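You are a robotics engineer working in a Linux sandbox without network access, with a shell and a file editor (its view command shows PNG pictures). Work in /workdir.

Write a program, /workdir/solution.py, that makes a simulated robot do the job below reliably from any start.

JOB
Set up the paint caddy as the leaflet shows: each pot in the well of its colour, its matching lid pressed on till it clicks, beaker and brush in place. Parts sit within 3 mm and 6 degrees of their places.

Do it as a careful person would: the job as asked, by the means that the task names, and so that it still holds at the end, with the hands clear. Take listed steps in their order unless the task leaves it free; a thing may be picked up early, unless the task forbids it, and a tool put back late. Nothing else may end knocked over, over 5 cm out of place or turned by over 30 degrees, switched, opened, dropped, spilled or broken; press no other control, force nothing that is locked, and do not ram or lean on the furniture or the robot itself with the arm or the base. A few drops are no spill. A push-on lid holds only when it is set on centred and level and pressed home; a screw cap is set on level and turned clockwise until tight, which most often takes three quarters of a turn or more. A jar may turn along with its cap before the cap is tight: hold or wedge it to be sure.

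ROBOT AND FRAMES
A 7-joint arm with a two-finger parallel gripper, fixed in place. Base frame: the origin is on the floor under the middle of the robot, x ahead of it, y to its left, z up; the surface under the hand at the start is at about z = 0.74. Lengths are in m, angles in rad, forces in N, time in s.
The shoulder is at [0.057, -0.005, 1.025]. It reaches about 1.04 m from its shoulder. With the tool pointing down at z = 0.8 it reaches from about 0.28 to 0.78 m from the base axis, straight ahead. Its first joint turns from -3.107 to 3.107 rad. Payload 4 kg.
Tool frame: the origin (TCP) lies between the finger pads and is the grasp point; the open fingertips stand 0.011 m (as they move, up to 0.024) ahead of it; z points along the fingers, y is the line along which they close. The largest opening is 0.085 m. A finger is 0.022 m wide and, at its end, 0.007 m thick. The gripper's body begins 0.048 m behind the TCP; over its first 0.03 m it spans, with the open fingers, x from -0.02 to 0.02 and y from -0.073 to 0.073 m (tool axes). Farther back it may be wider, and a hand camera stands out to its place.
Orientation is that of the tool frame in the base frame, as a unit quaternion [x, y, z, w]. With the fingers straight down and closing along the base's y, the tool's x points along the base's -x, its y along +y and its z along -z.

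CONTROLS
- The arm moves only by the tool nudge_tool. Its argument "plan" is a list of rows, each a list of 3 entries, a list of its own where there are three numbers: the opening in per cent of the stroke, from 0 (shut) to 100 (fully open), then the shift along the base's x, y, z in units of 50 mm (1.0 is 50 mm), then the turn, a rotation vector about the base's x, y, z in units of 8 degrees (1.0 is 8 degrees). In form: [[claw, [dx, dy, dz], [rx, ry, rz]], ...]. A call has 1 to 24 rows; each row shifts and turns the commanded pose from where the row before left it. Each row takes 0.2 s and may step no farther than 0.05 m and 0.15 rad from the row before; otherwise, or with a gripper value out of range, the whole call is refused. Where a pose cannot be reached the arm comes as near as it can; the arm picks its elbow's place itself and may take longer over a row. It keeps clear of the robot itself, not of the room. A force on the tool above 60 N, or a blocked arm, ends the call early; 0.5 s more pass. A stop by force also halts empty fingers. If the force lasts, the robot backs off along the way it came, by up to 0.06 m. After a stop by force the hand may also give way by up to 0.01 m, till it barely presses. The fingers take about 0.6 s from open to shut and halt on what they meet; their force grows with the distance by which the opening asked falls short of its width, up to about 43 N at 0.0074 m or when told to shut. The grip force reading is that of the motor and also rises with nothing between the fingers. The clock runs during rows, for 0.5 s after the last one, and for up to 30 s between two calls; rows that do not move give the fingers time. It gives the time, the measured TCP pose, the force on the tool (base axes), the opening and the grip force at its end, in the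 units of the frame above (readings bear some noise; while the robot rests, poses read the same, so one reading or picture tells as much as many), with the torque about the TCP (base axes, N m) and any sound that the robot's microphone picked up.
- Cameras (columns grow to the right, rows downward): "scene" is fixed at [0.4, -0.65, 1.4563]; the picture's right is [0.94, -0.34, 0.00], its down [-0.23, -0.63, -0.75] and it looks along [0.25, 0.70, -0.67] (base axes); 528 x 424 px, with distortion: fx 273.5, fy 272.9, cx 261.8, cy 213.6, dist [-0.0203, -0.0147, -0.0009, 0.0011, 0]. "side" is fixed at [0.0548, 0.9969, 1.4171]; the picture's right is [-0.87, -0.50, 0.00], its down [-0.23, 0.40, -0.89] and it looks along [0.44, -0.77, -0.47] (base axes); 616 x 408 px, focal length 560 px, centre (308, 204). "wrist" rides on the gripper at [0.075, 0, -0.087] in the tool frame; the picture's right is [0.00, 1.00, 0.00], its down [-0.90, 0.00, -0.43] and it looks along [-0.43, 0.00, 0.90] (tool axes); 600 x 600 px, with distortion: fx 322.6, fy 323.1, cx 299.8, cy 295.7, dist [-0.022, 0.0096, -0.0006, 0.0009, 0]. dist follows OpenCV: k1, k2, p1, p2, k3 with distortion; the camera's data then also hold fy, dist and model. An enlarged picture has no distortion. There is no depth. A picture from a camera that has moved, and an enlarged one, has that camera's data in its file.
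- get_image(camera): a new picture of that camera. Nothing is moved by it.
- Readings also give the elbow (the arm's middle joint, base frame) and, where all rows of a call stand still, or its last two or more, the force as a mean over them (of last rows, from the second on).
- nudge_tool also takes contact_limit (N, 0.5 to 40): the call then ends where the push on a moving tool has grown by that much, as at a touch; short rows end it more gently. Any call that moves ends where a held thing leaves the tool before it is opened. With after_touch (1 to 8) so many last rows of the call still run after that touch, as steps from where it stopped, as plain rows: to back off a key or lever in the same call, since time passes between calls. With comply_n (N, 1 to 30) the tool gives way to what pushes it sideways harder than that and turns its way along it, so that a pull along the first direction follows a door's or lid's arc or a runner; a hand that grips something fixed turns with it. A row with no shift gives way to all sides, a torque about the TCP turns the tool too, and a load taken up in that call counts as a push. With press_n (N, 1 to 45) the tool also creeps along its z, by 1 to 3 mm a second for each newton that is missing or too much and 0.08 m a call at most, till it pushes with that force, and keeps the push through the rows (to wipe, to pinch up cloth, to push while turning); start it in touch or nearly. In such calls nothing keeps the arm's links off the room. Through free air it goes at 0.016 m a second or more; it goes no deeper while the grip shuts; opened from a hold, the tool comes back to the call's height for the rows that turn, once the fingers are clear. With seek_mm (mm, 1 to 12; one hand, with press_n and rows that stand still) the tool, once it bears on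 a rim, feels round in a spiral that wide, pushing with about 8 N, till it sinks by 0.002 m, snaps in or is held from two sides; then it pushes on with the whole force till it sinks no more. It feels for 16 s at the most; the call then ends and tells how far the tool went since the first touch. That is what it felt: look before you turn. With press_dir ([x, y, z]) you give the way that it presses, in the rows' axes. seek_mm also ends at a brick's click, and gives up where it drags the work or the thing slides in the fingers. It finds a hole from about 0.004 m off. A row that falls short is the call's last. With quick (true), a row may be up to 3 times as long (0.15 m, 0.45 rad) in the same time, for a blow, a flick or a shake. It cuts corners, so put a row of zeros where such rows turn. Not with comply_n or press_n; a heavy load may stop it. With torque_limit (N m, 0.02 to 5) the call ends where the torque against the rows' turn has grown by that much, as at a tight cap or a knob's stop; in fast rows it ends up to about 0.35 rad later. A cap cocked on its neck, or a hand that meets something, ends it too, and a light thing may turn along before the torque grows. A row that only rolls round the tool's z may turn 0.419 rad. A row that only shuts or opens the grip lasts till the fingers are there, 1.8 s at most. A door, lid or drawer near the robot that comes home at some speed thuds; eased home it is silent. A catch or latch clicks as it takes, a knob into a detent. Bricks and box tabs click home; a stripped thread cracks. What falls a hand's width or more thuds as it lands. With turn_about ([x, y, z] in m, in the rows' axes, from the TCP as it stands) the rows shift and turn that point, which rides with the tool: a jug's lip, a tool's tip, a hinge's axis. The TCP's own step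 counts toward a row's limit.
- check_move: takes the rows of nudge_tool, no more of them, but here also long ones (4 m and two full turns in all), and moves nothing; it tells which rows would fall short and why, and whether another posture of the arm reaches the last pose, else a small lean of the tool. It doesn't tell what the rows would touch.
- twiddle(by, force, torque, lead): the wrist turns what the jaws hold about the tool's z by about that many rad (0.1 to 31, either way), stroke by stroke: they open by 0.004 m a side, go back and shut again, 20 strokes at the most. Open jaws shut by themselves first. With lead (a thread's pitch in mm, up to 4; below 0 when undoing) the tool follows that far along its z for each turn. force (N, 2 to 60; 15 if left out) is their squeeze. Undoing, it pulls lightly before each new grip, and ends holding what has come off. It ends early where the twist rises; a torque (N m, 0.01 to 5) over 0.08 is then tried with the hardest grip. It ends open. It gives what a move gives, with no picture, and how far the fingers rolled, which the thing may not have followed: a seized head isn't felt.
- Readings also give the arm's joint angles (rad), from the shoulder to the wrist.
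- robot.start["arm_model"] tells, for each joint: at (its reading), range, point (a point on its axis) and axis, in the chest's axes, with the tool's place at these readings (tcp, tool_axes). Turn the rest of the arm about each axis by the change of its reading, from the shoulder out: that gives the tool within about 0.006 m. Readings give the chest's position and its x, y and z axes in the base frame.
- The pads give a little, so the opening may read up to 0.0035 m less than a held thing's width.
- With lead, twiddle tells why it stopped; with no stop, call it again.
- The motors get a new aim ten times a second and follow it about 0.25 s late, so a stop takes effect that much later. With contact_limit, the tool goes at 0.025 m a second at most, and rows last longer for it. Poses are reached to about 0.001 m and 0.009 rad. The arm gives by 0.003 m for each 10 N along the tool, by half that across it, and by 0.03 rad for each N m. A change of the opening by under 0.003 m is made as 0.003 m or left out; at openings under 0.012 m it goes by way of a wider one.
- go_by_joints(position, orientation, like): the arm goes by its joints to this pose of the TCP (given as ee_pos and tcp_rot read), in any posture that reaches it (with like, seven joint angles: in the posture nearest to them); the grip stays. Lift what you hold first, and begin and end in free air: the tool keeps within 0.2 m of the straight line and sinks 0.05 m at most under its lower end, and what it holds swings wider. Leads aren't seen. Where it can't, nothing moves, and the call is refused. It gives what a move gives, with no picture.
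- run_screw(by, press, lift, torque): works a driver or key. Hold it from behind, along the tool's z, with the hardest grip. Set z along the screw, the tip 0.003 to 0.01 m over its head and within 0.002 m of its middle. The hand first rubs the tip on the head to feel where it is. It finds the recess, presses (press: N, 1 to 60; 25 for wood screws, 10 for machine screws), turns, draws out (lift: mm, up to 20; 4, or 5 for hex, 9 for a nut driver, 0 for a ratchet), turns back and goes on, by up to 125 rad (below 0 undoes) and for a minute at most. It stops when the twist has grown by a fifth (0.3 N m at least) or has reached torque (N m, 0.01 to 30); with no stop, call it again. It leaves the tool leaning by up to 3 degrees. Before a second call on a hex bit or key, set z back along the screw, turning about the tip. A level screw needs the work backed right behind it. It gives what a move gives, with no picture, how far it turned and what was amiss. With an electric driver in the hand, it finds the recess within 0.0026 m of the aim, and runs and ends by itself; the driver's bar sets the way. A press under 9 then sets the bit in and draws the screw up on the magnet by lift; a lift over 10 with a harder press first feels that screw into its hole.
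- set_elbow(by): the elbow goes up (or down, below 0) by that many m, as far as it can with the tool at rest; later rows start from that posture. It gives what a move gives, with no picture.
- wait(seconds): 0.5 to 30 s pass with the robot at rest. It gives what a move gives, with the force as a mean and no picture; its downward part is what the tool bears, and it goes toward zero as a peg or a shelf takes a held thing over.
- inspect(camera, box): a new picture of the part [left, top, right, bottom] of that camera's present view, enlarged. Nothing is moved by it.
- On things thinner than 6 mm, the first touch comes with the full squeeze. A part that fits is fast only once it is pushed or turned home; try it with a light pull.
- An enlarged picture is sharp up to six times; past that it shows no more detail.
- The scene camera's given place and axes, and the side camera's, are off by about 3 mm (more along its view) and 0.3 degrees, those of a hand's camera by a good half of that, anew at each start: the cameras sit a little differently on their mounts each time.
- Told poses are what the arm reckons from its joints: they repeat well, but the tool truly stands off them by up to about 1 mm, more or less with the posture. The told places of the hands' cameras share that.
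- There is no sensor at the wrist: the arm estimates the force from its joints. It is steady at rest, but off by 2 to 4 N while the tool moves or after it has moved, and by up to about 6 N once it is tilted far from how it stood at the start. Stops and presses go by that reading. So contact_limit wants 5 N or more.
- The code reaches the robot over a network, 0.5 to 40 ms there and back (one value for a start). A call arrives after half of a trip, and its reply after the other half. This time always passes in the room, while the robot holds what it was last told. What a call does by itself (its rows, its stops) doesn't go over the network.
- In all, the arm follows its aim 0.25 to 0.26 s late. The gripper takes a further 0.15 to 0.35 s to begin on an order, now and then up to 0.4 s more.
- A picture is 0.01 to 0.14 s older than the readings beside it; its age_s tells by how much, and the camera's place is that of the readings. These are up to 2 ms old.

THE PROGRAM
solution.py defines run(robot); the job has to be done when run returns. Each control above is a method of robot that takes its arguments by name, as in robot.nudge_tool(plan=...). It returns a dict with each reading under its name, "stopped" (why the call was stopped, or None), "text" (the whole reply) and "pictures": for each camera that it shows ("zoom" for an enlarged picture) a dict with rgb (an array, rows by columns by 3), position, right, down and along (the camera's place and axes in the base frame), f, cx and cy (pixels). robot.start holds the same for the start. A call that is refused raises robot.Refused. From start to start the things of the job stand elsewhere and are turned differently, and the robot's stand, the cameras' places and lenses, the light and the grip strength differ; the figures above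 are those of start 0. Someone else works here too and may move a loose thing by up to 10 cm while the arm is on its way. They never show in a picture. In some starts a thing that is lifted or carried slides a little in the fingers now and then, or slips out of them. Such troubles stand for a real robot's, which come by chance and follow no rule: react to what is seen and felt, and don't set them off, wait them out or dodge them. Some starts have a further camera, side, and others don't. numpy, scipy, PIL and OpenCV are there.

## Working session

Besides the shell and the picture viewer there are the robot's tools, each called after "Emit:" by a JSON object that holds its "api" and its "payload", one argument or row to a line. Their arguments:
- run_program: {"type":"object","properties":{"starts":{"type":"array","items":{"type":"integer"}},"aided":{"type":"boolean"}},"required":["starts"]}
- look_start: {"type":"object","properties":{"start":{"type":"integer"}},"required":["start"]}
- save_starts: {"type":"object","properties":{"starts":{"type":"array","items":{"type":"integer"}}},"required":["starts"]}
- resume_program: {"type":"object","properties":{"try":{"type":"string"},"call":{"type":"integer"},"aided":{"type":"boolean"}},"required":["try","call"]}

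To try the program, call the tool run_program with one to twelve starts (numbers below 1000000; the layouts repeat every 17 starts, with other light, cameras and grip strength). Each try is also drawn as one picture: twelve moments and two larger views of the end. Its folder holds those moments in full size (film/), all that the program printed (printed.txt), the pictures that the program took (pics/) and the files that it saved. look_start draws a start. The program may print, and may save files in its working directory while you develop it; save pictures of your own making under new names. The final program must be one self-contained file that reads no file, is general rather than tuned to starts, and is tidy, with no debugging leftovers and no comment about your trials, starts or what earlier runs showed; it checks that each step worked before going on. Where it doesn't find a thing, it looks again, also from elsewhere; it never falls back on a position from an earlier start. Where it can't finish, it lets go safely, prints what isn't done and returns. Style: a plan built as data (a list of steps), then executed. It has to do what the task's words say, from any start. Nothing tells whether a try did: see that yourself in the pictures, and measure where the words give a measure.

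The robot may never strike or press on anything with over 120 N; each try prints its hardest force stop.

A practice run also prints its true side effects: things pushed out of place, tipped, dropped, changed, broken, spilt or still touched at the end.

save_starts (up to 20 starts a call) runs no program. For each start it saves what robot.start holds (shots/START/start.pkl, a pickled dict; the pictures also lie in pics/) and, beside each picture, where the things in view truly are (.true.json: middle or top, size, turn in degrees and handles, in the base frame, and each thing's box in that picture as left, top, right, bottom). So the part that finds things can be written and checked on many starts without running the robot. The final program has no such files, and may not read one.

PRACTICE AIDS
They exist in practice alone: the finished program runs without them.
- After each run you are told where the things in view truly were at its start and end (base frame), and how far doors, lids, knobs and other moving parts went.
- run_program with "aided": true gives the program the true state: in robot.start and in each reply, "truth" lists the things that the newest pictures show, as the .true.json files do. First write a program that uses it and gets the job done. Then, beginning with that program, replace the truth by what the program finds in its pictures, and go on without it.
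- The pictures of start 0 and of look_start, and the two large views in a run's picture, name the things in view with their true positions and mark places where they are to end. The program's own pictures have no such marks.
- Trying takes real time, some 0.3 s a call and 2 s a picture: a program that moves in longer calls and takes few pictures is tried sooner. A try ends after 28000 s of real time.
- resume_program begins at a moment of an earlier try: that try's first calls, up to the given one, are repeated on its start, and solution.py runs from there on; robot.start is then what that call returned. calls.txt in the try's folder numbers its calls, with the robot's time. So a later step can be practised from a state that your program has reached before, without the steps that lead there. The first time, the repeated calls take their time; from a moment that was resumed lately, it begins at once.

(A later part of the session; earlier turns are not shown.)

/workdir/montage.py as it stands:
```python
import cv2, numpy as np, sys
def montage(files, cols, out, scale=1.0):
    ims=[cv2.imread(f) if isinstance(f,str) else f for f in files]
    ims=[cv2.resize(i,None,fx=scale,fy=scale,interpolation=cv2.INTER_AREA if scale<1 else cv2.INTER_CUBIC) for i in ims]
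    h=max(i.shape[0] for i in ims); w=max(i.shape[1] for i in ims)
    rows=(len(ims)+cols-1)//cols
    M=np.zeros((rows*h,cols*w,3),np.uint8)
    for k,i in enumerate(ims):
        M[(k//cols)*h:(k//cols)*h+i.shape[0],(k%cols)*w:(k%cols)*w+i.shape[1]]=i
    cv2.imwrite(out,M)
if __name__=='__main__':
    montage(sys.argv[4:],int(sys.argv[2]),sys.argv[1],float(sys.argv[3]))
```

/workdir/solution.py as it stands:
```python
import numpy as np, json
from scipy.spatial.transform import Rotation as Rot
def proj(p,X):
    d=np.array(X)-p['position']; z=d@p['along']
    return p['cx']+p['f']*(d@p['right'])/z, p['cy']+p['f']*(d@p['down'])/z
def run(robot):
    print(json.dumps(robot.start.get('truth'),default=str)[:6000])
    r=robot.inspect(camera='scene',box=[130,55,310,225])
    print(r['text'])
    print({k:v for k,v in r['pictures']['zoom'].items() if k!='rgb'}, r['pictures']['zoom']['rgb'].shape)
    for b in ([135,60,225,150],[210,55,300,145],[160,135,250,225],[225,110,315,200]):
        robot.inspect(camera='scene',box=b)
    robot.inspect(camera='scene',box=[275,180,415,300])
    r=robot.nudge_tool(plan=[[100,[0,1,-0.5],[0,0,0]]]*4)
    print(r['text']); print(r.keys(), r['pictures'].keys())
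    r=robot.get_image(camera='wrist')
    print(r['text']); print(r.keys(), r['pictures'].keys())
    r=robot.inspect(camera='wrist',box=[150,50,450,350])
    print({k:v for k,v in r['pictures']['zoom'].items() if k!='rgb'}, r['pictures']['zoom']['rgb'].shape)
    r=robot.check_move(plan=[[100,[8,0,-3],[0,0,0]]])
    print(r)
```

Emit:
{"api": "run_program", "payload": {
  "starts": [5],
  "aided": true
}}

```text
start 5: the program crashed; ended at 0 s after 7 calls; force stops 0; side effects: none; picture: runs/002_start5/film.png
truly, at the start (base frame, m): paint caddy middle [0.505, 0.12, 0.764], turned 3.0 degrees; turmeric paint pot middle [0.558, 0.52, 0.763], turned -31.0 degrees; paprika paint pot middle [0.738, 0.236, 0.763], turned 157.0 degrees; cinnamon paint pot middle [0.63, 0.311, 0.763], turned 135.0 degrees; spinach paint pot middle [0.557, 0.341, 0.763], turned 45.0 degrees; beetroot paint pot middle [0.598, 0.409, 0.763], turned 59.0 degrees; charcoal paint pot middle [0.397, 0.26, 0.763], turned -76.0 degrees; water beaker middle [0.659, -0.394, 0.771], turned 107.0 degrees; chubby paintbrush middle [0.471, 0.345, 0.747], turned -102.0 degrees; turmeric pot lid middle [0.448, -0.378, 0.747], turned -73.0 degrees; paprika pot lid middle [0.496, -0.019, 0.747], turned -106.0 degrees; cinnamon pot lid middle [0.675, -0.193, 0.747], turned -57.0 degrees; spinach pot lid middle [0.708, -0.066, 0.747], turned -144.0 degrees; beetroot pot lid middle [0.492, -0.171, 0.747], turned -129.0 degrees; charcoal pot lid middle [0.599, -0.055, 0.747], turned -105.0 degrees
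truly, at the end (base frame, m): paint caddy middle [0.505, 0.12, 0.764], turned 3.0 degrees; turmeric paint pot middle [0.558, 0.52, 0.763], turned -31.0 degrees; paprika paint pot middle [0.738, 0.236, 0.763], turned 157.0 degrees; cinnamon paint pot middle [0.63, 0.311, 0.763], turned 135.0 degrees; spinach paint pot middle [0.557, 0.341, 0.763], turned 45.0 degrees; beetroot paint pot middle [0.598, 0.409, 0.763], turned 59.0 degrees; charcoal paint pot middle [0.397, 0.26, 0.763], turned -76.0 degrees; water beaker middle [0.659, -0.394, 0.771], turned 107.0 degrees; chubby paintbrush middle [0.471, 0.345, 0.747], turned -102.0 degrees; turmeric pot lid middle [0.448, -0.378, 0.747], turned -73.0 degrees; paprika pot lid middle [0.496, -0.019, 0.747], turned -106.0 degrees; cinnamon pot lid middle [0.675, -0.193, 0.747], turned -57.0 degrees; spinach pot lid middle [0.708, -0.066, 0.747], turned -144.0 degrees; beetroot pot lid middle [0.492, -0.171, 0.747], turned -129.0 degrees; charcoal pot lid middle [0.599, -0.055, 0.747], turned -105.0 degrees
h paint pot", "centre": [0.557, 0.341, 0.763], "size": [0.038, 0.038, 0.046], "yaw": 45.0, "tilt": 0, "foot_top_z": [0.74, 0.786]}, {"name": "beetroot paint pot", "centre": [0.598, 0.409, 0.763], "size": [0.038, 0.038, 0.046], "yaw": 59.0, "tilt": 0, "foot_top_z": [0.74, 0.786]}, {"name": "charcoal paint pot", "centre": [0.397, 0.26, 0.763], "size": [0.038, 0.038, 0.046], "yaw": -76.0, "tilt": 0, "foot_top_z": [0.74, 0.786]}, {"name": "water beaker", "centre": [0.659, -0.394, 0.771], "size": [0.05, 0.05, 0.062], "yaw": 107.0, "tilt": 0, "foot_top_z": [0.74, 0.802]}, {"name": "chubby paintbrush", "centre": [0.471, 0.345, 0.747], "size": [0.15, 0.014, 0.014], "yaw": -102.0, "tilt": 0, "foot_top_z": [0.74, 0.754]}, {"name":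 "turmeric pot lid", "centre": [0.448, -0.378, 0.747], "size": [0.04, 0.04, 0.014], "yaw": -73.0, "tilt": 0, "foot_top_z": [0.74, 0.753]}, {"name": "paprika pot lid", "centre": [0.496, -0.019, 0.747], "size": [0.04, 0.04, 0.014], "yaw": -106.0, "tilt": 0, "foot_top_z": [0.74, 0.753]}, {"name": "cinnamon pot lid", "centre": [0.675, -0.193, 0.747], "size": [0.04, 0.04, 0.014], "yaw": -57.0, "tilt": 0, "foot_top_z": [0.74, 0.753]}, {"name": "spinach pot lid", "centre": [0.708, -0.066, 0.747], "size": [0.04, 0.04, 0.014], "yaw": -144.0, "tilt": 0, "foot_top_z": [0.74, 0.753]}, {"name": "beetroot pot lid", "centre": [0.492, -0.171, 0.747], "size": [0.04, 0.04, 0.014], "yaw": -129.0, "tilt": 0, "foot_top_z": [0.74, 0.753]}, {"name": "charcoal pot lid", "centre": [0.599, -0.055, 0.747], "size": [0.04, 0.04, 0.014], "yaw": -105.0, "tilt": 0, "foot_top_z": [0.74, 0.753]}]
2.44 times; it has an f, cx and cy of its own
{'position': array([0.4   , 0.5   , 1.2963]), 'right': array([-0.6806, -0.7326,  0.    ]), 'down': array([-0.5844,  0.5429, -0.6031]), 'along': array([ 0.4418, -0.4105, -0.7977]), 'f': 593.9, 'cx': 369.4, 'cy': 396.5, 'age_s': 0.094} (425, 528, 3)
Traceback (most recent call last):
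  File "solution.py", line 14, in run
    r=robot.nudge_tool(plan=[[100,[0,1,-0.5],[0,0,0]]]*4)
Refused: row 1 steps farther than a row can; nothing moved
```

```bash
cd /workdir; ls -R runs/002_start5; cat runs/002_start5/calls.txt; python3 montage.py v/a.png 3 1.2 $(ls runs/002_start5/pics/*zoom*.png)
```

```text
runs/002_start5:
calls.txt
film
film.png
pics
printed.txt
solution.py

runs/002_start5/film:
00_0s.png
01_0s.png
02_0s.png
03_0s.png
04_0s.png
05_0s.png
06_0s.png
07_0s.png
08_0s.png
09_0s.png
10_0s.png
11_0s.png

runs/002_start5/pics:
000_scene.json
000_scene.png
000_side.json
000_side.png
000_wrist.json
000_wrist.png
001_zoom.json
001_zoom.png
002_zoom.json
002_zoom.png
003_zoom.json
003_zoom.png
004_zoom.json
004_zoom.png
005_zoom.json
005_zoom.png
006_zoom.json
006_zoom.png
1 0.1 s inspect
2 0.1 s inspect
3 0.2 s inspect
4 0.2 s inspect
5 0.3 s inspect
6 0.3 s inspect
```

View /workdir/v/a.png

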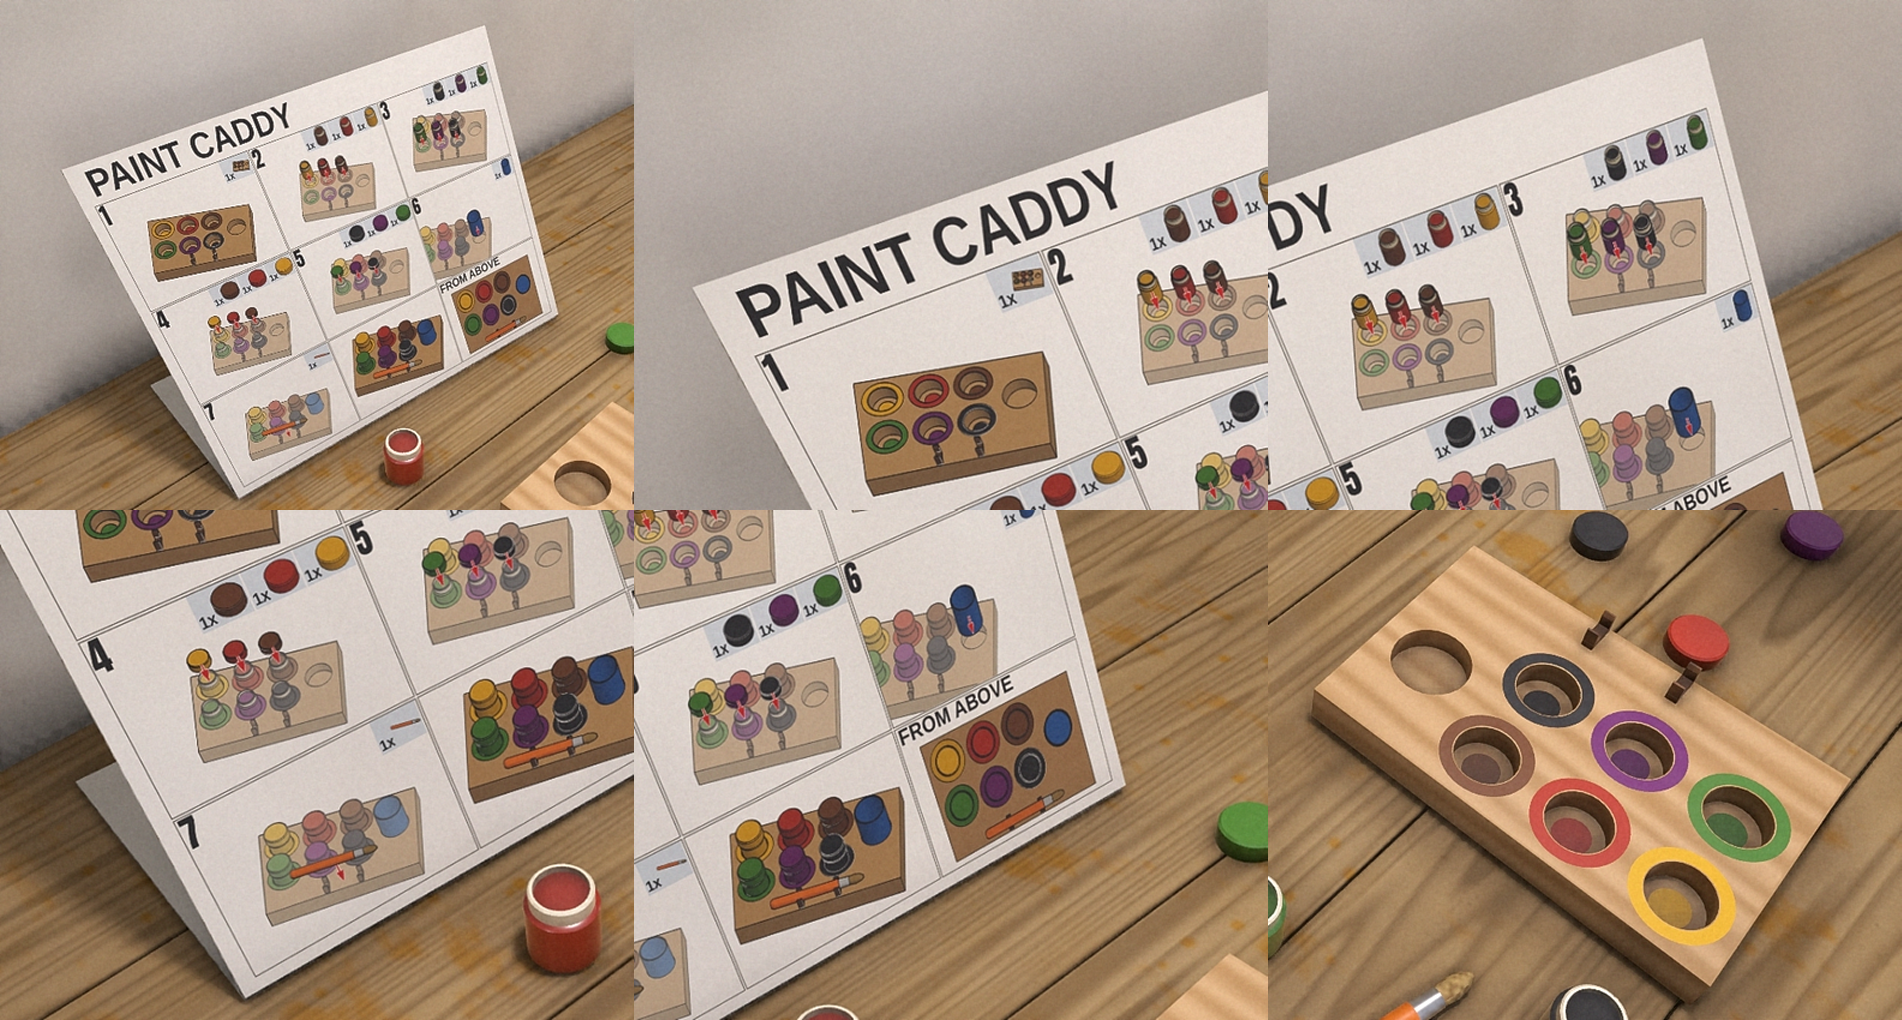

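View /workdir/runs/002_start5/film.png

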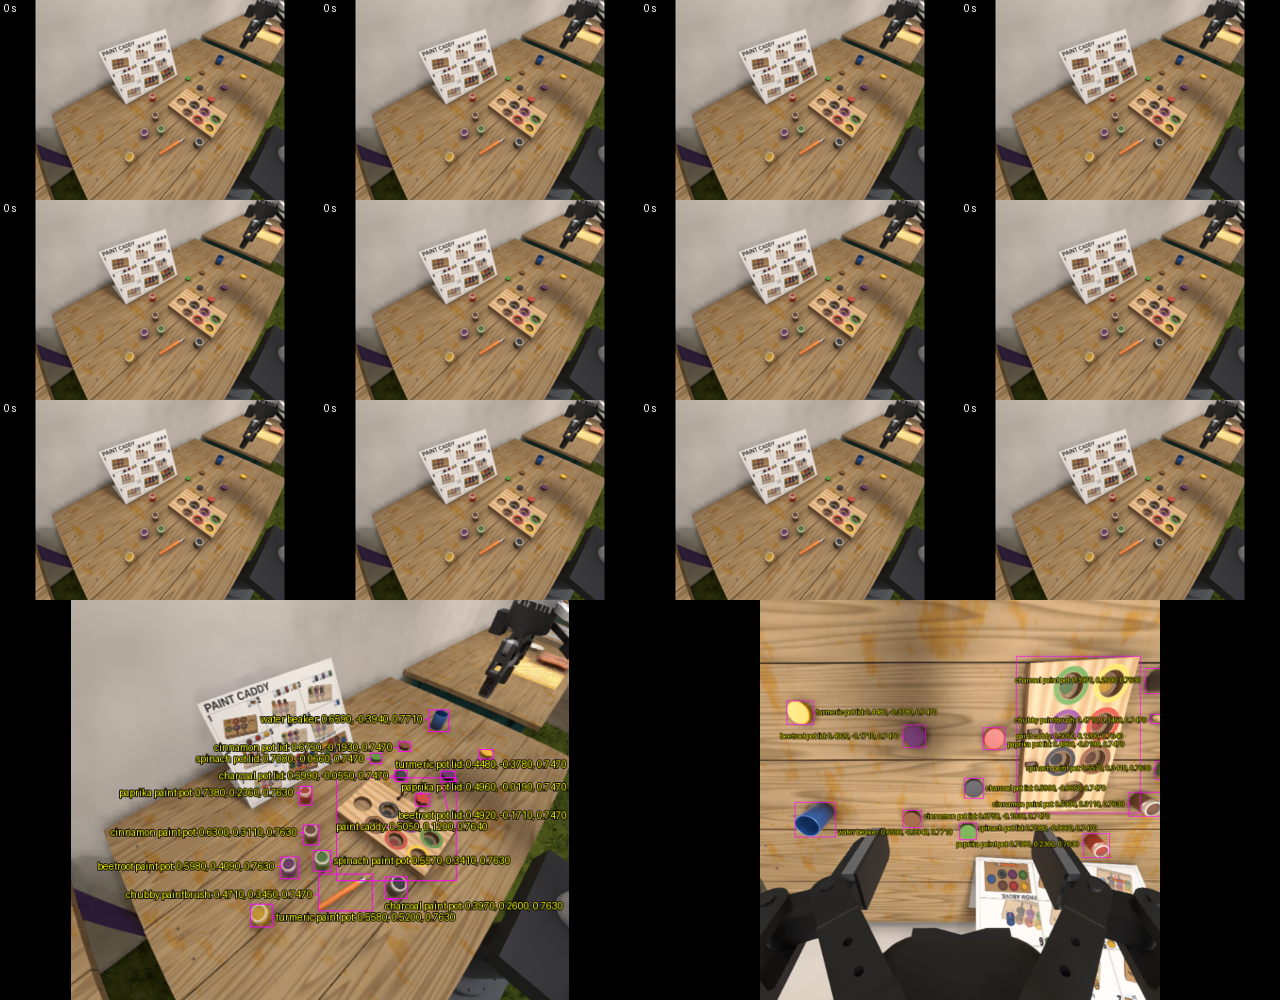

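```bash
cd /workdir; cat > probe_lib.py <<'E'
import numpy as np, json, pickle, time
from scipy.spatial.transform import Rotation as Rot
def down(yaw, tilt=0.0):
    return Rot.from_euler('z',yaw)*Rot.from_euler('y',tilt)*Rot.from_quat([0,1,0,0])
class Arm:
    def __init__(s,robot):
        s.r=robot; s.last=robot.start; s.p=np.array(robot.start['ee_pos']); s.R=Rot.from_quat(robot.start['tcp_rot']); s.claw=100
    def go(s,p,R=None,claw=None,step=0.04,hold=0,**kw):
        R=s.R if R is None else R
        if claw is not None: s.claw=claw
        d=np.array(p)-s.p; w=(R*s.R.inv()).as_rotvec()
        n=max(1,int(np.ceil(max(np.linalg.norm(d)/step,np.linalg.norm(w)/0.14))))
        rows=[[s.claw,list(d/n/0.05),list(np.degrees(w)/n/8)]]*n+[[s.claw,[0,0,0],[0,0,0]]]*hold
        for i in range(0,len(rows),24):
            s.last=s.r.nudge_tool(plan=rows[i:i+24],**kw)
        s.p=np.array(p,float); s.R=R
        if s.last['stopped']:
            s.p=np.array(s.last['ee_pos']); s.R=Rot.from_quat(s.last['tcp_rot'])
        return s.last
def proj(p,X):
    d=np.array(X)-p['position']; z=d@p['along']
    return np.array([p['cx']+p['f']*(d@p['right'])/z, p['cy']+p['f']*(d@p['down'])/z])
def zoom_at(robot,pic,X,half,cam='wrist'):
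    u,v=proj(pic,X)
    return robot.inspect(camera=cam,box=[int(u-half),int(v-half),int(u+half),int(v+half)])
E
cat probe_lib.py > solution.py; cat >> solution.py <<'E'
def run(robot):
    T={t['name']:t for t in robot.start['truth']}
    a=Arm(robot)
    c=np.array(T['paint caddy']['centre'])
    t0=time.time()
    r=a.go([c[0]+0.075,c[1],0.95])
    print(time.time()-t0)
    print(r['text']); print(r.keys(), r['pictures'].keys())
    t0=time.time()
    r=robot.get_image(camera='wrist')
    print(time.time()-t0)
    print(r['text']); print(r.keys(), r['pictures'].keys())
    r=a.go([c[0]+0.02,c[1],0.90])
    r=robot.get_image(camera='wrist')
    t0=time.time()
    r=robot.inspect(camera='wrist',box=[150,50,450,350])
    print(time.time()-t0)
    print({k:v for k,v in r['pictures']['zoom'].items() if k!='rgb'}, r['pictures']['zoom']['rgb'].shape)
    print(robot.check_move(plan=[[100,[8,0,-1],[0,0,0]]]))
    # leaflet
    r=a.go([0.60,-0.12,0.98],down(0,-0.75))
    print(r['text'])
    r=robot.get_image(camera='wrist')
    r=a.go([0.70,-0.16,0.92],down(0,-0.6))
    print(r['text'])
    r=robot.get_image(camera='wrist')
    r=robot.inspect(camera='wrist',box=[150,50,450,350])
    r=robot.inspect(camera='wrist',box=[200,200,400,400])
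    r=a.go([0.62,-0.16,0.98],down(0,0))
E
```

```text
(no output)
```

Emit:
{"api": "run_program", "payload": {
  "starts": [13],
  "aided": true
}}

```text
start 13: the program ran to its end; ended at 10 s after 13 calls; force stops 0; side effects: none; picture: runs/003_start13/film.png
truly, at the start (base frame, m): paint caddy middle [0.565, 0.016, 0.764], turned -90.0 degrees; turmeric paint pot middle [0.62, 0.211, 0.763], turned -7.0 degrees; paprika paint pot middle [0.337, 0.2, 0.763], turned -136.0 degrees; cinnamon paint pot middle [0.503, 0.383, 0.763], turned 142.0 degrees; spinach paint pot middle [0.422, 0.108, 0.763], turned 173.0 degrees; beetroot paint pot middle [0.403, 0.201, 0.763], turned 99.0 degrees; charcoal paint pot middle [0.748, 0.419, 0.763], turned -103.0 degrees; water beaker middle [0.728, 0.118, 0.771], turned 127.0 degrees; chubby paintbrush middle [0.741, 0.269, 0.747], turned 130.0 degrees; turmeric pot lid middle [0.702, -0.328, 0.747], turned -31.0 degrees; paprika pot lid middle [0.525, -0.192, 0.747], turned 169.0 degrees; cinnamon pot lid middle [0.734, -0.156, 0.747], turned -28.0 degrees; spinach pot lid middle [0.584, -0.408, 0.747], turned -21.0 degrees; beetroot pot lid middle [0.635, -0.234, 0.747], turned -136.0 degrees; charcoal pot lid middle [0.705, -0.06, 0.747], turned -160.0 degrees; leaflet middle [0.899, -0.041, 0.873], turned -86.0 degrees
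truly, at the end (base frame, m): paint caddy middle [0.565, 0.016, 0.764], turned -90.0 degrees; turmeric paint pot middle [0.62, 0.211, 0.763], turned -7.0 degrees; paprika paint pot middle [0.337, 0.2, 0.763], turned -136.0 degrees; cinnamon paint pot middle [0.503, 0.383, 0.763], turned 142.0 degrees; spinach paint pot middle [0.422, 0.108, 0.763], turned 173.0 degrees; beetroot paint pot middle [0.403, 0.201, 0.763], turned 99.0 degrees; charcoal paint pot middle [0.748, 0.419, 0.763], turned -103.0 degrees; water beaker middle [0.728, 0.118, 0.771], turned 127.0 degrees; chubby paintbrush middle [0.741, 0.269, 0.747], turned 130.0 degrees; turmeric pot lid middle [0.702, -0.328, 0.747], turned -31.0 degrees; paprika pot lid middle [0.525, -0.192, 0.747], turned 169.0 degrees; cinnamon pot lid middle [0.734, -0.156, 0.747], turned -28.0 degrees; spinach pot lid middle [0.584, -0.408, 0.747], turned -21.0 degrees; beetroot pot lid middle [0.635, -0.234, 0.747], turned -136.0 degrees; charcoal pot lid middle [0.705, -0.06, 0.747], turned -160.0 degrees; leaflet middle [0.899, -0.041, 0.873], turned -86.0 degrees
 paint pot', 'centre': [0.403, 0.201, 0.763], 'size': [0.038, 0.038, 0.046], 'yaw': 99.0, 'tilt': 0, 'foot_top_z': [0.74, 0.786]}, {'name': 'charcoal paint pot', 'centre': [0.748, 0.419, 0.763], 'size': [0.038, 0.038, 0.046], 'yaw': -103.0, 'tilt': 0, 'foot_top_z': [0.74, 0.786]}, {'name': 'water beaker', 'centre': [0.728, 0.118, 0.771], 'size': [0.05, 0.05, 0.062], 'yaw': 127.0, 'tilt': 0, 'foot_top_z': [0.74, 0.802]}, {'name': 'chubby paintbrush', 'centre': [0.741, 0.269, 0.747], 'size': [0.15, 0.014, 0.014], 'yaw': 130.0, 'tilt': 0, 'foot_top_z': [0.74, 0.754]}, {'name': 'turmeric pot lid', 'centre': [0.702, -0.328, 0.747], 'size': [0.04, 0.04, 0.014], 'yaw':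 -31.0, 'tilt': 0, 'foot_top_z': [0.74, 0.753]}, {'name': 'paprika pot lid', 'centre': [0.525, -0.192, 0.747], 'size': [0.04, 0.04, 0.014], 'yaw': 169.0, 'tilt': 0, 'foot_top_z': [0.74, 0.753]}, {'name': 'cinnamon pot lid', 'centre': [0.734, -0.156, 0.747], 'size': [0.04, 0.04, 0.014], 'yaw': -28.0, 'tilt': 0, 'foot_top_z': [0.74, 0.753]}, {'name': 'spinach pot lid', 'centre': [0.584, -0.408, 0.747], 'size': [0.04, 0.04, 0.014], 'yaw': -21.0, 'tilt': 0, 'foot_top_z': [0.74, 0.753]}, {'name': 'beetroot pot lid', 'centre': [0.635, -0.234, 0.747], 'size': [0.04, 0.04, 0.014], 'yaw': -136.0, 'tilt': 0, 'foot_top_z': [0.74, 0.753]}, {'name': 'charcoal pot lid', 'centre': [0.705, -0.06, 0.747], 'size': [0.04, 0.04, 0.014], 'yaw': -160.0, 'tilt': 0, 'foot_top_z': [0.74, 0.753]}, {'name': 'leaflet', 'centre': [0.899, -0.041, 0.873], 'size': [0.42, 0.193, 0.265], 'yaw': -86.0, 'tilt': 0, 'foot_top_z': [0.74, 1.005]}], 'pictures': {}}
time: 6.4
ee_pos: [0.6001, -0.1204, 0.9792]
tcp_rot: [0.001, 0.931, 0.001, 0.364]
contact_force: [-1.2, 1.3, 1.7]
moment: [-0.26, -0.12, -0.01]
gripper_width: 0.0851
gripper_force: 0.0
joint angles: [-0.557, 0.321, -0.257, 2.033, -1.047, 0.173, -1.817]
elbow: [0.1681, -0.074, 1.425]
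joints allow a turn about the tool's z of: [1.396, -6.283]
chest position: [-0.0, 0.0001, 1.0247]
chest axes: [[1.0, 0.0, 0.0], [0.0, 1.0, 0.0], [0.0, 0.0, 1.0]]
time: 8.5
ee_pos: [0.6998, -0.1598, 0.9209]
tcp_rot: [-0.001, 0.955, -0.001, 0.296]
contact_force: [-0.7, 0.9, 2.5]
moment: [-0.13, -0.09, 0.13]
gripper_width: 0.0851
gripper_force: 0.1
joint angles: [-0.216, 0.616, 0.183, 1.62, -0.749, 0.436, -2.192]
elbow: [0.297, -0.0581, 1.368]
joints allow a turn about the tool's z of: [1.047, -6.283]
chest position: [-0.0, 0.0001, 1.0247]
chest axes: [[1.0, 0.0, 0.0], [0.0, 1.0, 0.0], [0.0, 0.0, 1.0]]
```

```bash
cd /workdir; cut -c1-600 runs/003_start13/printed.txt | head -60; ls runs/003_start13/pics; cat runs/003_start13/calls.txt; python3 montage.py v/a.png 3 1 $(ls runs/003_start13/pics/*.png | grep -v 000_)
```

```text
2.0450549125671387
time: 2.3
ee_pos: [0.64, 0.0148, 0.9507]
tcp_rot: [0.0, 1.0, 0.0, 0.0]
contact_force: [-0.1, 0.2, -1.3]
moment: [0.06, -0.06, 0.02]
gripper_width: 0.0851
gripper_force: 0.0
joint angles: [0.311, 0.761, 0.607, 1.133, -0.414, 1.365, -2.897]
elbow: [0.341, 0.0829, 1.3271]
joints allow a turn about the tool's z of: [0.349, -6.283]
chest position: [-0.0, 0.0001, 1.0247]
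chest axes: [[1.0, 0.0, 0.0], [0.0, 1.0, 0.0], [0.0, 0.0, 1.0]]
dict_keys(['stopped', 'text', 'time', 'ee_pos', 'tcp_rot', 'contact_force', 'moment', 'gripper_width', 'gripper_force', 'joint angles', 'elbow', "joints allow a turn about the tool's z of", 'chest position', 'chest axes', 'truth', 'pictures']) dict_keys([])
1.5120651721954346
taken
dict_keys(['stopped', 'text', 'taken', 'truth', 'pictures']) dict_keys(['wrist'])
1.128777027130127
{'position': array([0.5108, 0.0148, 0.9869]), 'right': array([ 4.e-04,  1.e+00, -1.e-04]), 'down': array([ 9.035e-01, -3.000e-04,  4.286e-01]), 'along': array([ 4.286e-01, -3.000e-04, -9.035e-01]), 'f': 638.4, 'cx': 300.2, 'cy': 491.3, 'age_s': 0.019} (600, 600, 3)
{'stopped': None, 'text': 'would fall short: row 1 (row 1: joint 7 at its end (1 is at the shoulder); short by 0.213 m and 0.0 rad; no clear posture reaches the last pose from here)', 'would fall short': 'row 1 (row 1: joint 7 at its end (1 is at the shoulder); short by 0.213 m and 0.0 rad; no clear posture reaches the last pose from here)', 'truth': [{'name': 'paint caddy', 'centre': [0.565, 0.016, 0.764], 'size': [0.27, 0.17, 0.048], 'yaw': -90.0, 'tilt': 0, 'foot_top_z': [0.74, 0.788]}, {'name': 'turmeric paint pot', 'centre': [0.62, 0.211, 0.763], 'size': [0.038, 0.038, 0.046], 'yaw': -7.0
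time: 6.4
ee_pos: [0.6001, -0.1204, 0.9792]
tcp_rot: [0.001, 0.931, 0.001, 0.364]
contact_force: [-1.2, 1.3, 1.7]
moment: [-0.26, -0.12, -0.01]
gripper_width: 0.0851
gripper_force: 0.0
joint angles: [-0.557, 0.321, -0.257, 2.033, -1.047, 0.173, -1.817]
elbow: [0.1681, -0.074, 1.425]
joints allow a turn about the tool's z of: [1.396, -6.283]
chest position: [-0.0, 0.0001, 1.0247]
chest axes: [[1.0, 0.0, 0.0], [0.0, 1.0, 0.0], [0.0, 0.0, 1.0]]
time: 8.5
ee_pos: [0.6998, -0.1598, 0.9209]
tcp_rot: [-0.001, 0.955, -0.001, 0.296]
contact_force: [-0.7, 0.9, 2.5]
moment: [-0.13, -0.09, 0.13]
gripper_width: 0.0851
gripper_force: 0.1
joint angles: [-0.216, 0.616, 0.183, 1.62, -0.749, 0.436, -2.192]
elbow: [0.297, -0.0581, 1.368]
joints allow a turn about the tool's z of: [1.047, -6.283]
chest position: [-0.0, 0.0001, 1.0247]
chest axes: [[1.0, 0.0, 0.0], [0.0, 1.0, 0.0], [0.0, 0.0, 1.0]]
000_scene.json
000_scene.png
000_side.json
000_side.png
000_wrist.json
000_wrist.png
002_wrist.json
002_wrist.png
004_wrist.json
004_wrist.png
005_zoom.json
005_zoom.png
009_wrist.json
009_wrist.png
011_wrist.json
011_wrist.png
012_zoom.json
012_zoom.png
013_zoom.json
013_zoom.png
1 2.3 s nudge_tool
2 2.4 s get_image
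3 4.1 s nudge_tool
4 4.1 s get_image
5 4.2 s inspect
6 4.2 s check_move
7 6.4 s nudge_tool
8 6.4 s get_image
9 8.5 s nudge_tool
10 8.5 s get_image
11 8.6 s inspect
12 8.7 s inspect
13 10.2 s nudge_tool
```

View /workdir/v/a.png

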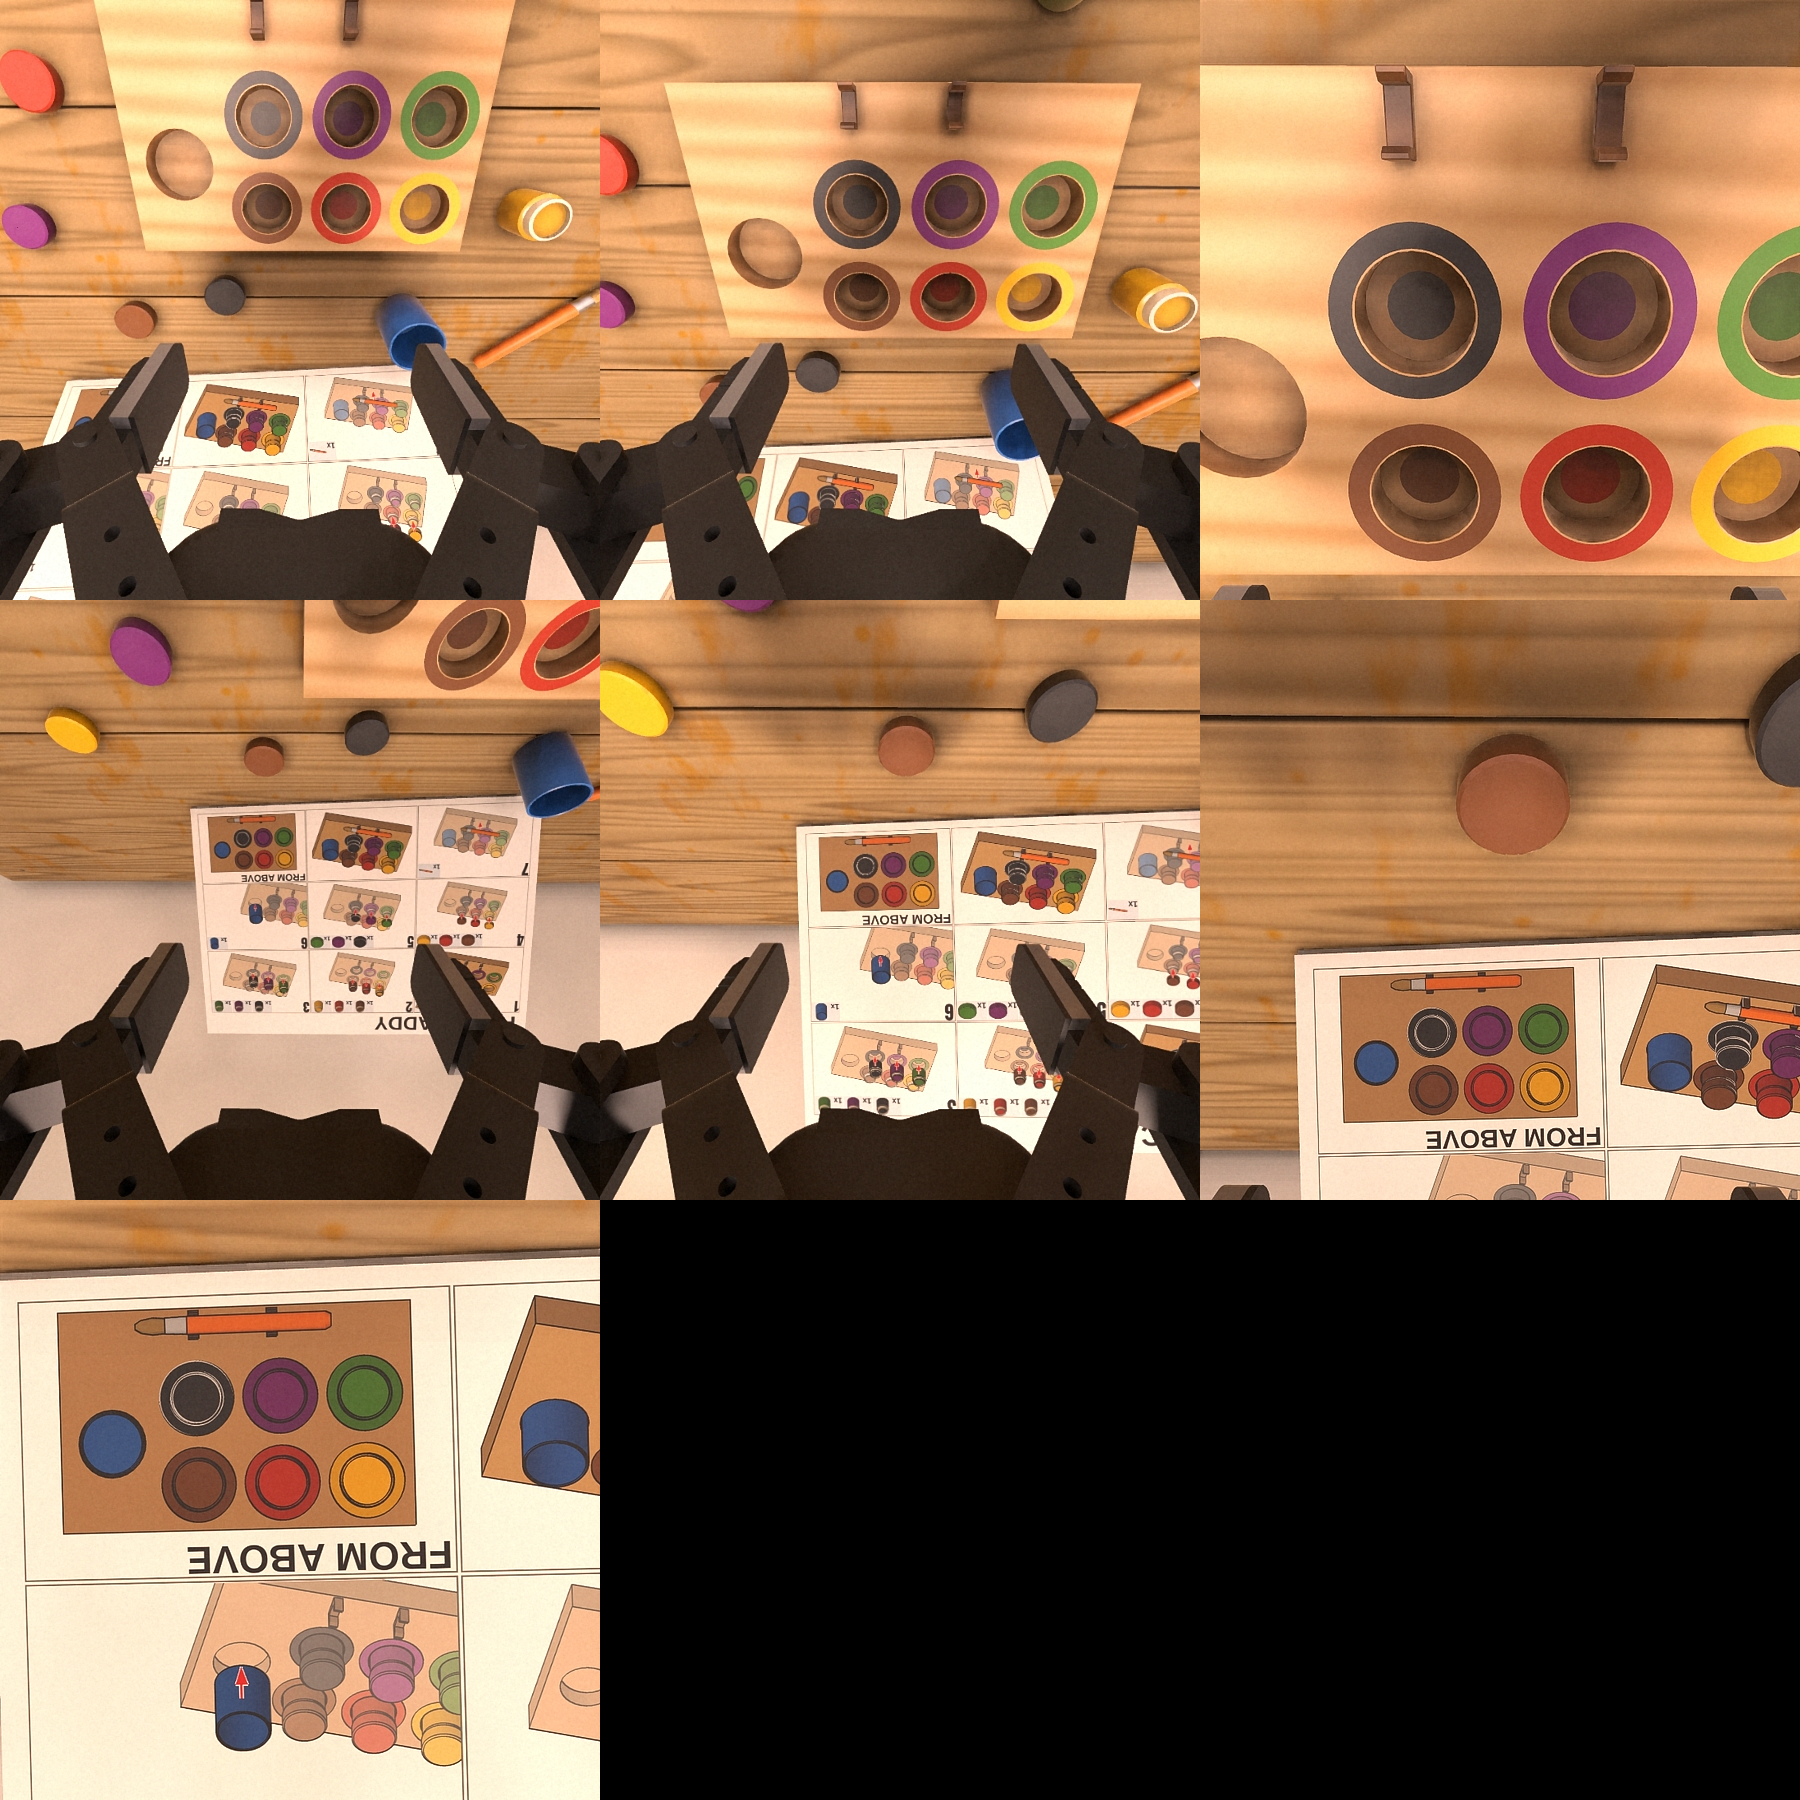

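```bash
cd /workdir; cat > vis.py <<'E'
import numpy as np, cv2, json, glob, pickle
def load(png):
    p=json.load(open(png[:-4]+'.json'))
    for k in ('position','right','down','along'): p[k]=np.array(p[k],float)
    p['rgb']=cv2.imread(png)[:,:,::-1].copy()
    return p
def project(p,X):
    d=np.asarray(X,float)-p['position']; z=d@p['along']
    x=(d@p['right'])/z; y=(d@p['down'])/z
    if 'dist' in p:
        k1,k2,p1,p2,k3=p['dist']; r2=x*x+y*y; g=1+r2*(k1+r2*(k2+r2*k3))
        x,y=x*g+2*p1*x*y+p2*(r2+2*x*x), y*g+p1*(r2+2*y*y)+2*p2*x*y
    return np.stack([p['cx']+p['f']*x,p['cy']+p.get('fy',p['f'])*y],-1)
def ortho(p,c,yaw,z,w,h,res):
    xs=(np.arange(int(w/res))+0.5)*res-w/2; ys=h/2-(np.arange(int(h/res))+0.5)*res
    X,Y=np.meshgrid(xs,ys); cs,sn=np.cos(yaw),np.sin(yaw)
    P=np.stack([c[0]+cs*X-sn*Y,c[1]+sn*X+cs*Y,np.full_like(X,z)],-1)
    uv=project(p,P).astype(np.float32)
    return cv2.remap(p['rgb'],uv[...,0],uv[...,1],cv2.INTER_CUBIC)
E
python3 - <<'E'
from vis import *
from montage import montage
A=load('runs/003_start13/pics/002_wrist.png');B=load('runs/003_start13/pics/004_wrist.png');Z=load('runs/003_start13/pics/005_zoom.png');S=load('runs/002_start5/pics/006_zoom.png')
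for z in np.arange(0.760,0.780,0.002):
    a=ortho(A,[0.565,0.016],-np.pi/2,z,0.26,0.16,0.0005)[:220].astype(np.float32);b=ortho(B,[0.565,0.016],-np.pi/2,z,0.26,0.16,0.0005)[:220].astype(np.float32)
    print(round(z,3),np.abs(a-b).mean())
o=ortho(B,[0.565,0.016],-np.pi/2,0.770,0.3,0.2,0.0002)
for x in np.arange(-0.14,0.15,0.01):
    u=int((x+0.15)/0.0002); cv2.line(o,(u,0),(u,1000),(0,0,255) if abs(x)<1e-6 else (90,90,90),1); cv2.putText(o,f'{x*1000:.0f}',(u,12),0,0.4,(255,255,255))
for y in np.arange(-0.09,0.1,0.01):
    v=int((0.1-y)/0.0002); cv2.line(o,(0,v),(1500,v),(0,0,255) if abs(y)<1e-6 else (90,90,90),1); cv2.putText(o,f'{y*1000:.0f}',(0,v),0,0.4,(255,255,255))
cv2.imwrite('v/a.png',o[:,:,::-1])
for s in range(17):
    d=pickle.load(open(f'shots/{s}/start.pkl','rb')); print(s,d['joint angles'],d['pictures']['scene']['position'],d['pictures']['scene']['f'],d['pictures']['wrist']['f'],d['pictures']['wrist']['rgb'].shape,d['pictures']['scene']['rgb'].shape,d['pictures']['side']['position'],d['pictures']['side']['rgb'].shape, d['arm_model']['point'][0])
E
```

```text
0.76 25.746025
0.762 24.69481
0.764 23.648277
0.766 22.590576
0.768 21.439505
0.77 20.099714
0.772 18.859964
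0.774 18.724155
0.776 19.75414
0.778 20.953587
0.78 22.510063
0 [-0.565, 0.417, -1.164, 1.461, 0.382, 1.511, 2.555] [ 0.4    -0.65    1.4563] 273.5 322.6 (600, 600, 3) (424, 528, 3) [0.0548 0.9969 1.4171] (408, 616, 3) [0.06, 0.0, -0.1284]
1 [-1.491, 0.365, 0.023, 1.431, -0.009, 1.346, -1.627] [0.4    0.5    1.4564] 268.8 322.6 (600, 600, 3) (424, 528, 3) [0.3014 0.8955 1.314 ] (408, 616, 3) [0.06, 0.0, -0.1284]
2 [2.332, -0.792, 1.517, 1.407, 0.805, 1.724, 2.461] [ 0.05   -0.65    1.4563] 249.0 322.6 (600, 600, 3) (424, 528, 3) [-0.5131 -0.2564  1.0893] (408, 616, 3) [0.06, 0.0, -0.1284]
3 [0.684, 0.457, -0.014, 1.257, 0.005, 1.429, 2.442] [ 0.4    -0.5     1.4563] 244.3 322.6 (600, 600, 3) (424, 528, 3) [ 0.2824 -0.7686  1.1349] (408, 616, 3) [0.06, 0.0, -0.1284]
4 [0.935, 0.271, -0.028, 1.445, 0.007, 1.428, 2.178] [ 0.22   -0.65    1.4563] 289.8 322.6 (600, 600, 3) (424, 528, 3) [ 0.0684 -0.5964  1.2853] (408, 616, 3) [0.06, 0.0, -0.1284]
5 [0.171, 0.339, 0.531, 1.389, -0.169, 1.459, -2.787] [0.4    0.5    1.2963] 243.6 322.6 (600, 600, 3) (424, 528, 3) [-0.1044 -0.7049  1.0753] (408, 616, 3) [0.06, 0.0, -0.1284]
6 [-0.902, 0.374, 0.314, 1.386, -0.113, 1.401, -1.927] [ 0.22   -0.65    1.2963] 244.4 322.6 (600, 600, 3) (424, 528, 3) [0.6579 0.5771 1.065 ] (408, 616, 3) [0.06, 0.0, -0.1284]
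7 [0.239, 0.499, -0.454, 1.346, 0.216, 1.347, 2.449] [ 0.4    -0.65    1.4563] 273.8 322.6 (600, 600, 3) (424, 528, 3) [-0.1106  0.7146  1.1843] (408, 616, 3) [0.06, 0.0, -0.1284]
8 [0.084, 0.517, 0.712, 1.438, -0.34, 1.311, -2.492] [0.05   0.5    1.4564] 290.6 322.6 (600, 600, 3) (424, 528, 3) [-0.0588  0.6495  1.2415] (408, 616, 3) [0.06, 0.0, -0.1284]
9 [-0.178, 0.49, 0.588, 1.374, -0.271, 1.358, -2.372] [0.22   0.65   1.2963] 259.1 322.6 (600, 600, 3) (424, 528, 3) [-0.0447 -0.6298  1.2338] (408, 616, 3) [0.06, 0.0, -0.1284]
10 [-0.396, 0.637, -0.953, 1.421, 0.52, 1.347, 2.567] [ 0.05   -0.65    1.4563] 281.4 322.6 (600, 600, 3) (424, 528, 3) [ 0.2173 -0.7875  1.2434] (408, 616, 3) [0.06, 0.0, -0.1284]
11 [0.785, 0.293, -0.017, 1.635, 0.005, 1.213, 2.337] [ 0.22   -0.5     1.4564] 260.3 322.6 (600, 600, 3) (424, 528, 3) [-0.1633 -0.6469  1.3379] (408, 616, 3) [0.06, 0.0, -0.1284]
12 [-2.436, -0.73, -1.415, 1.51, -0.728, 1.723, -2.199] [ 0.4    -0.5     1.4563] 248.4 322.6 (600, 600, 3) (424, 528, 3) [ 0.0057 -0.8798  1.1392] (408, 616, 3) [0.06, 0.0, -0.1284]
13 [0.183, 0.483, 0.668, 1.382, -0.298, 1.379, -2.656] [0.4    0.5    1.2963] 252.2 322.6 (600, 600, 3) (424, 528, 3) [0.1247 0.838  1.2038] (408, 616, 3) [0.06, 0.0, -0.1284]
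14 [-0.129, 0.48, 0.618, 1.328, -0.272, 1.417, -2.409] [ 0.22   -0.5     1.2964] 247.1 322.6 (600, 600, 3) (424, 528, 3) [ 0.1951 -0.9339  1.1791] (408, 616, 3) [0.06, 0.0, -0.1284]
15 [0.098, 0.487, 0.728, 1.356, -0.321, 1.415, -2.522] [ 0.22   -0.65    1.4563] 250.0 322.6 (600, 600, 3) (424, 528, 3) [-0.3166 -0.8082  1.2919] (408, 616, 3) [0.06, 0.0, -0.1284]
16 [-0.632, 0.34, 0.147, 1.637, -0.052, 1.168, -2.349] [0.05   0.5    1.4564] 258.6 322.6 (600, 600, 3) (424, 528, 3) [0.3515 0.7919 1.3112] (408, 616, 3) [0.06, 0.0, -0.1284]
```

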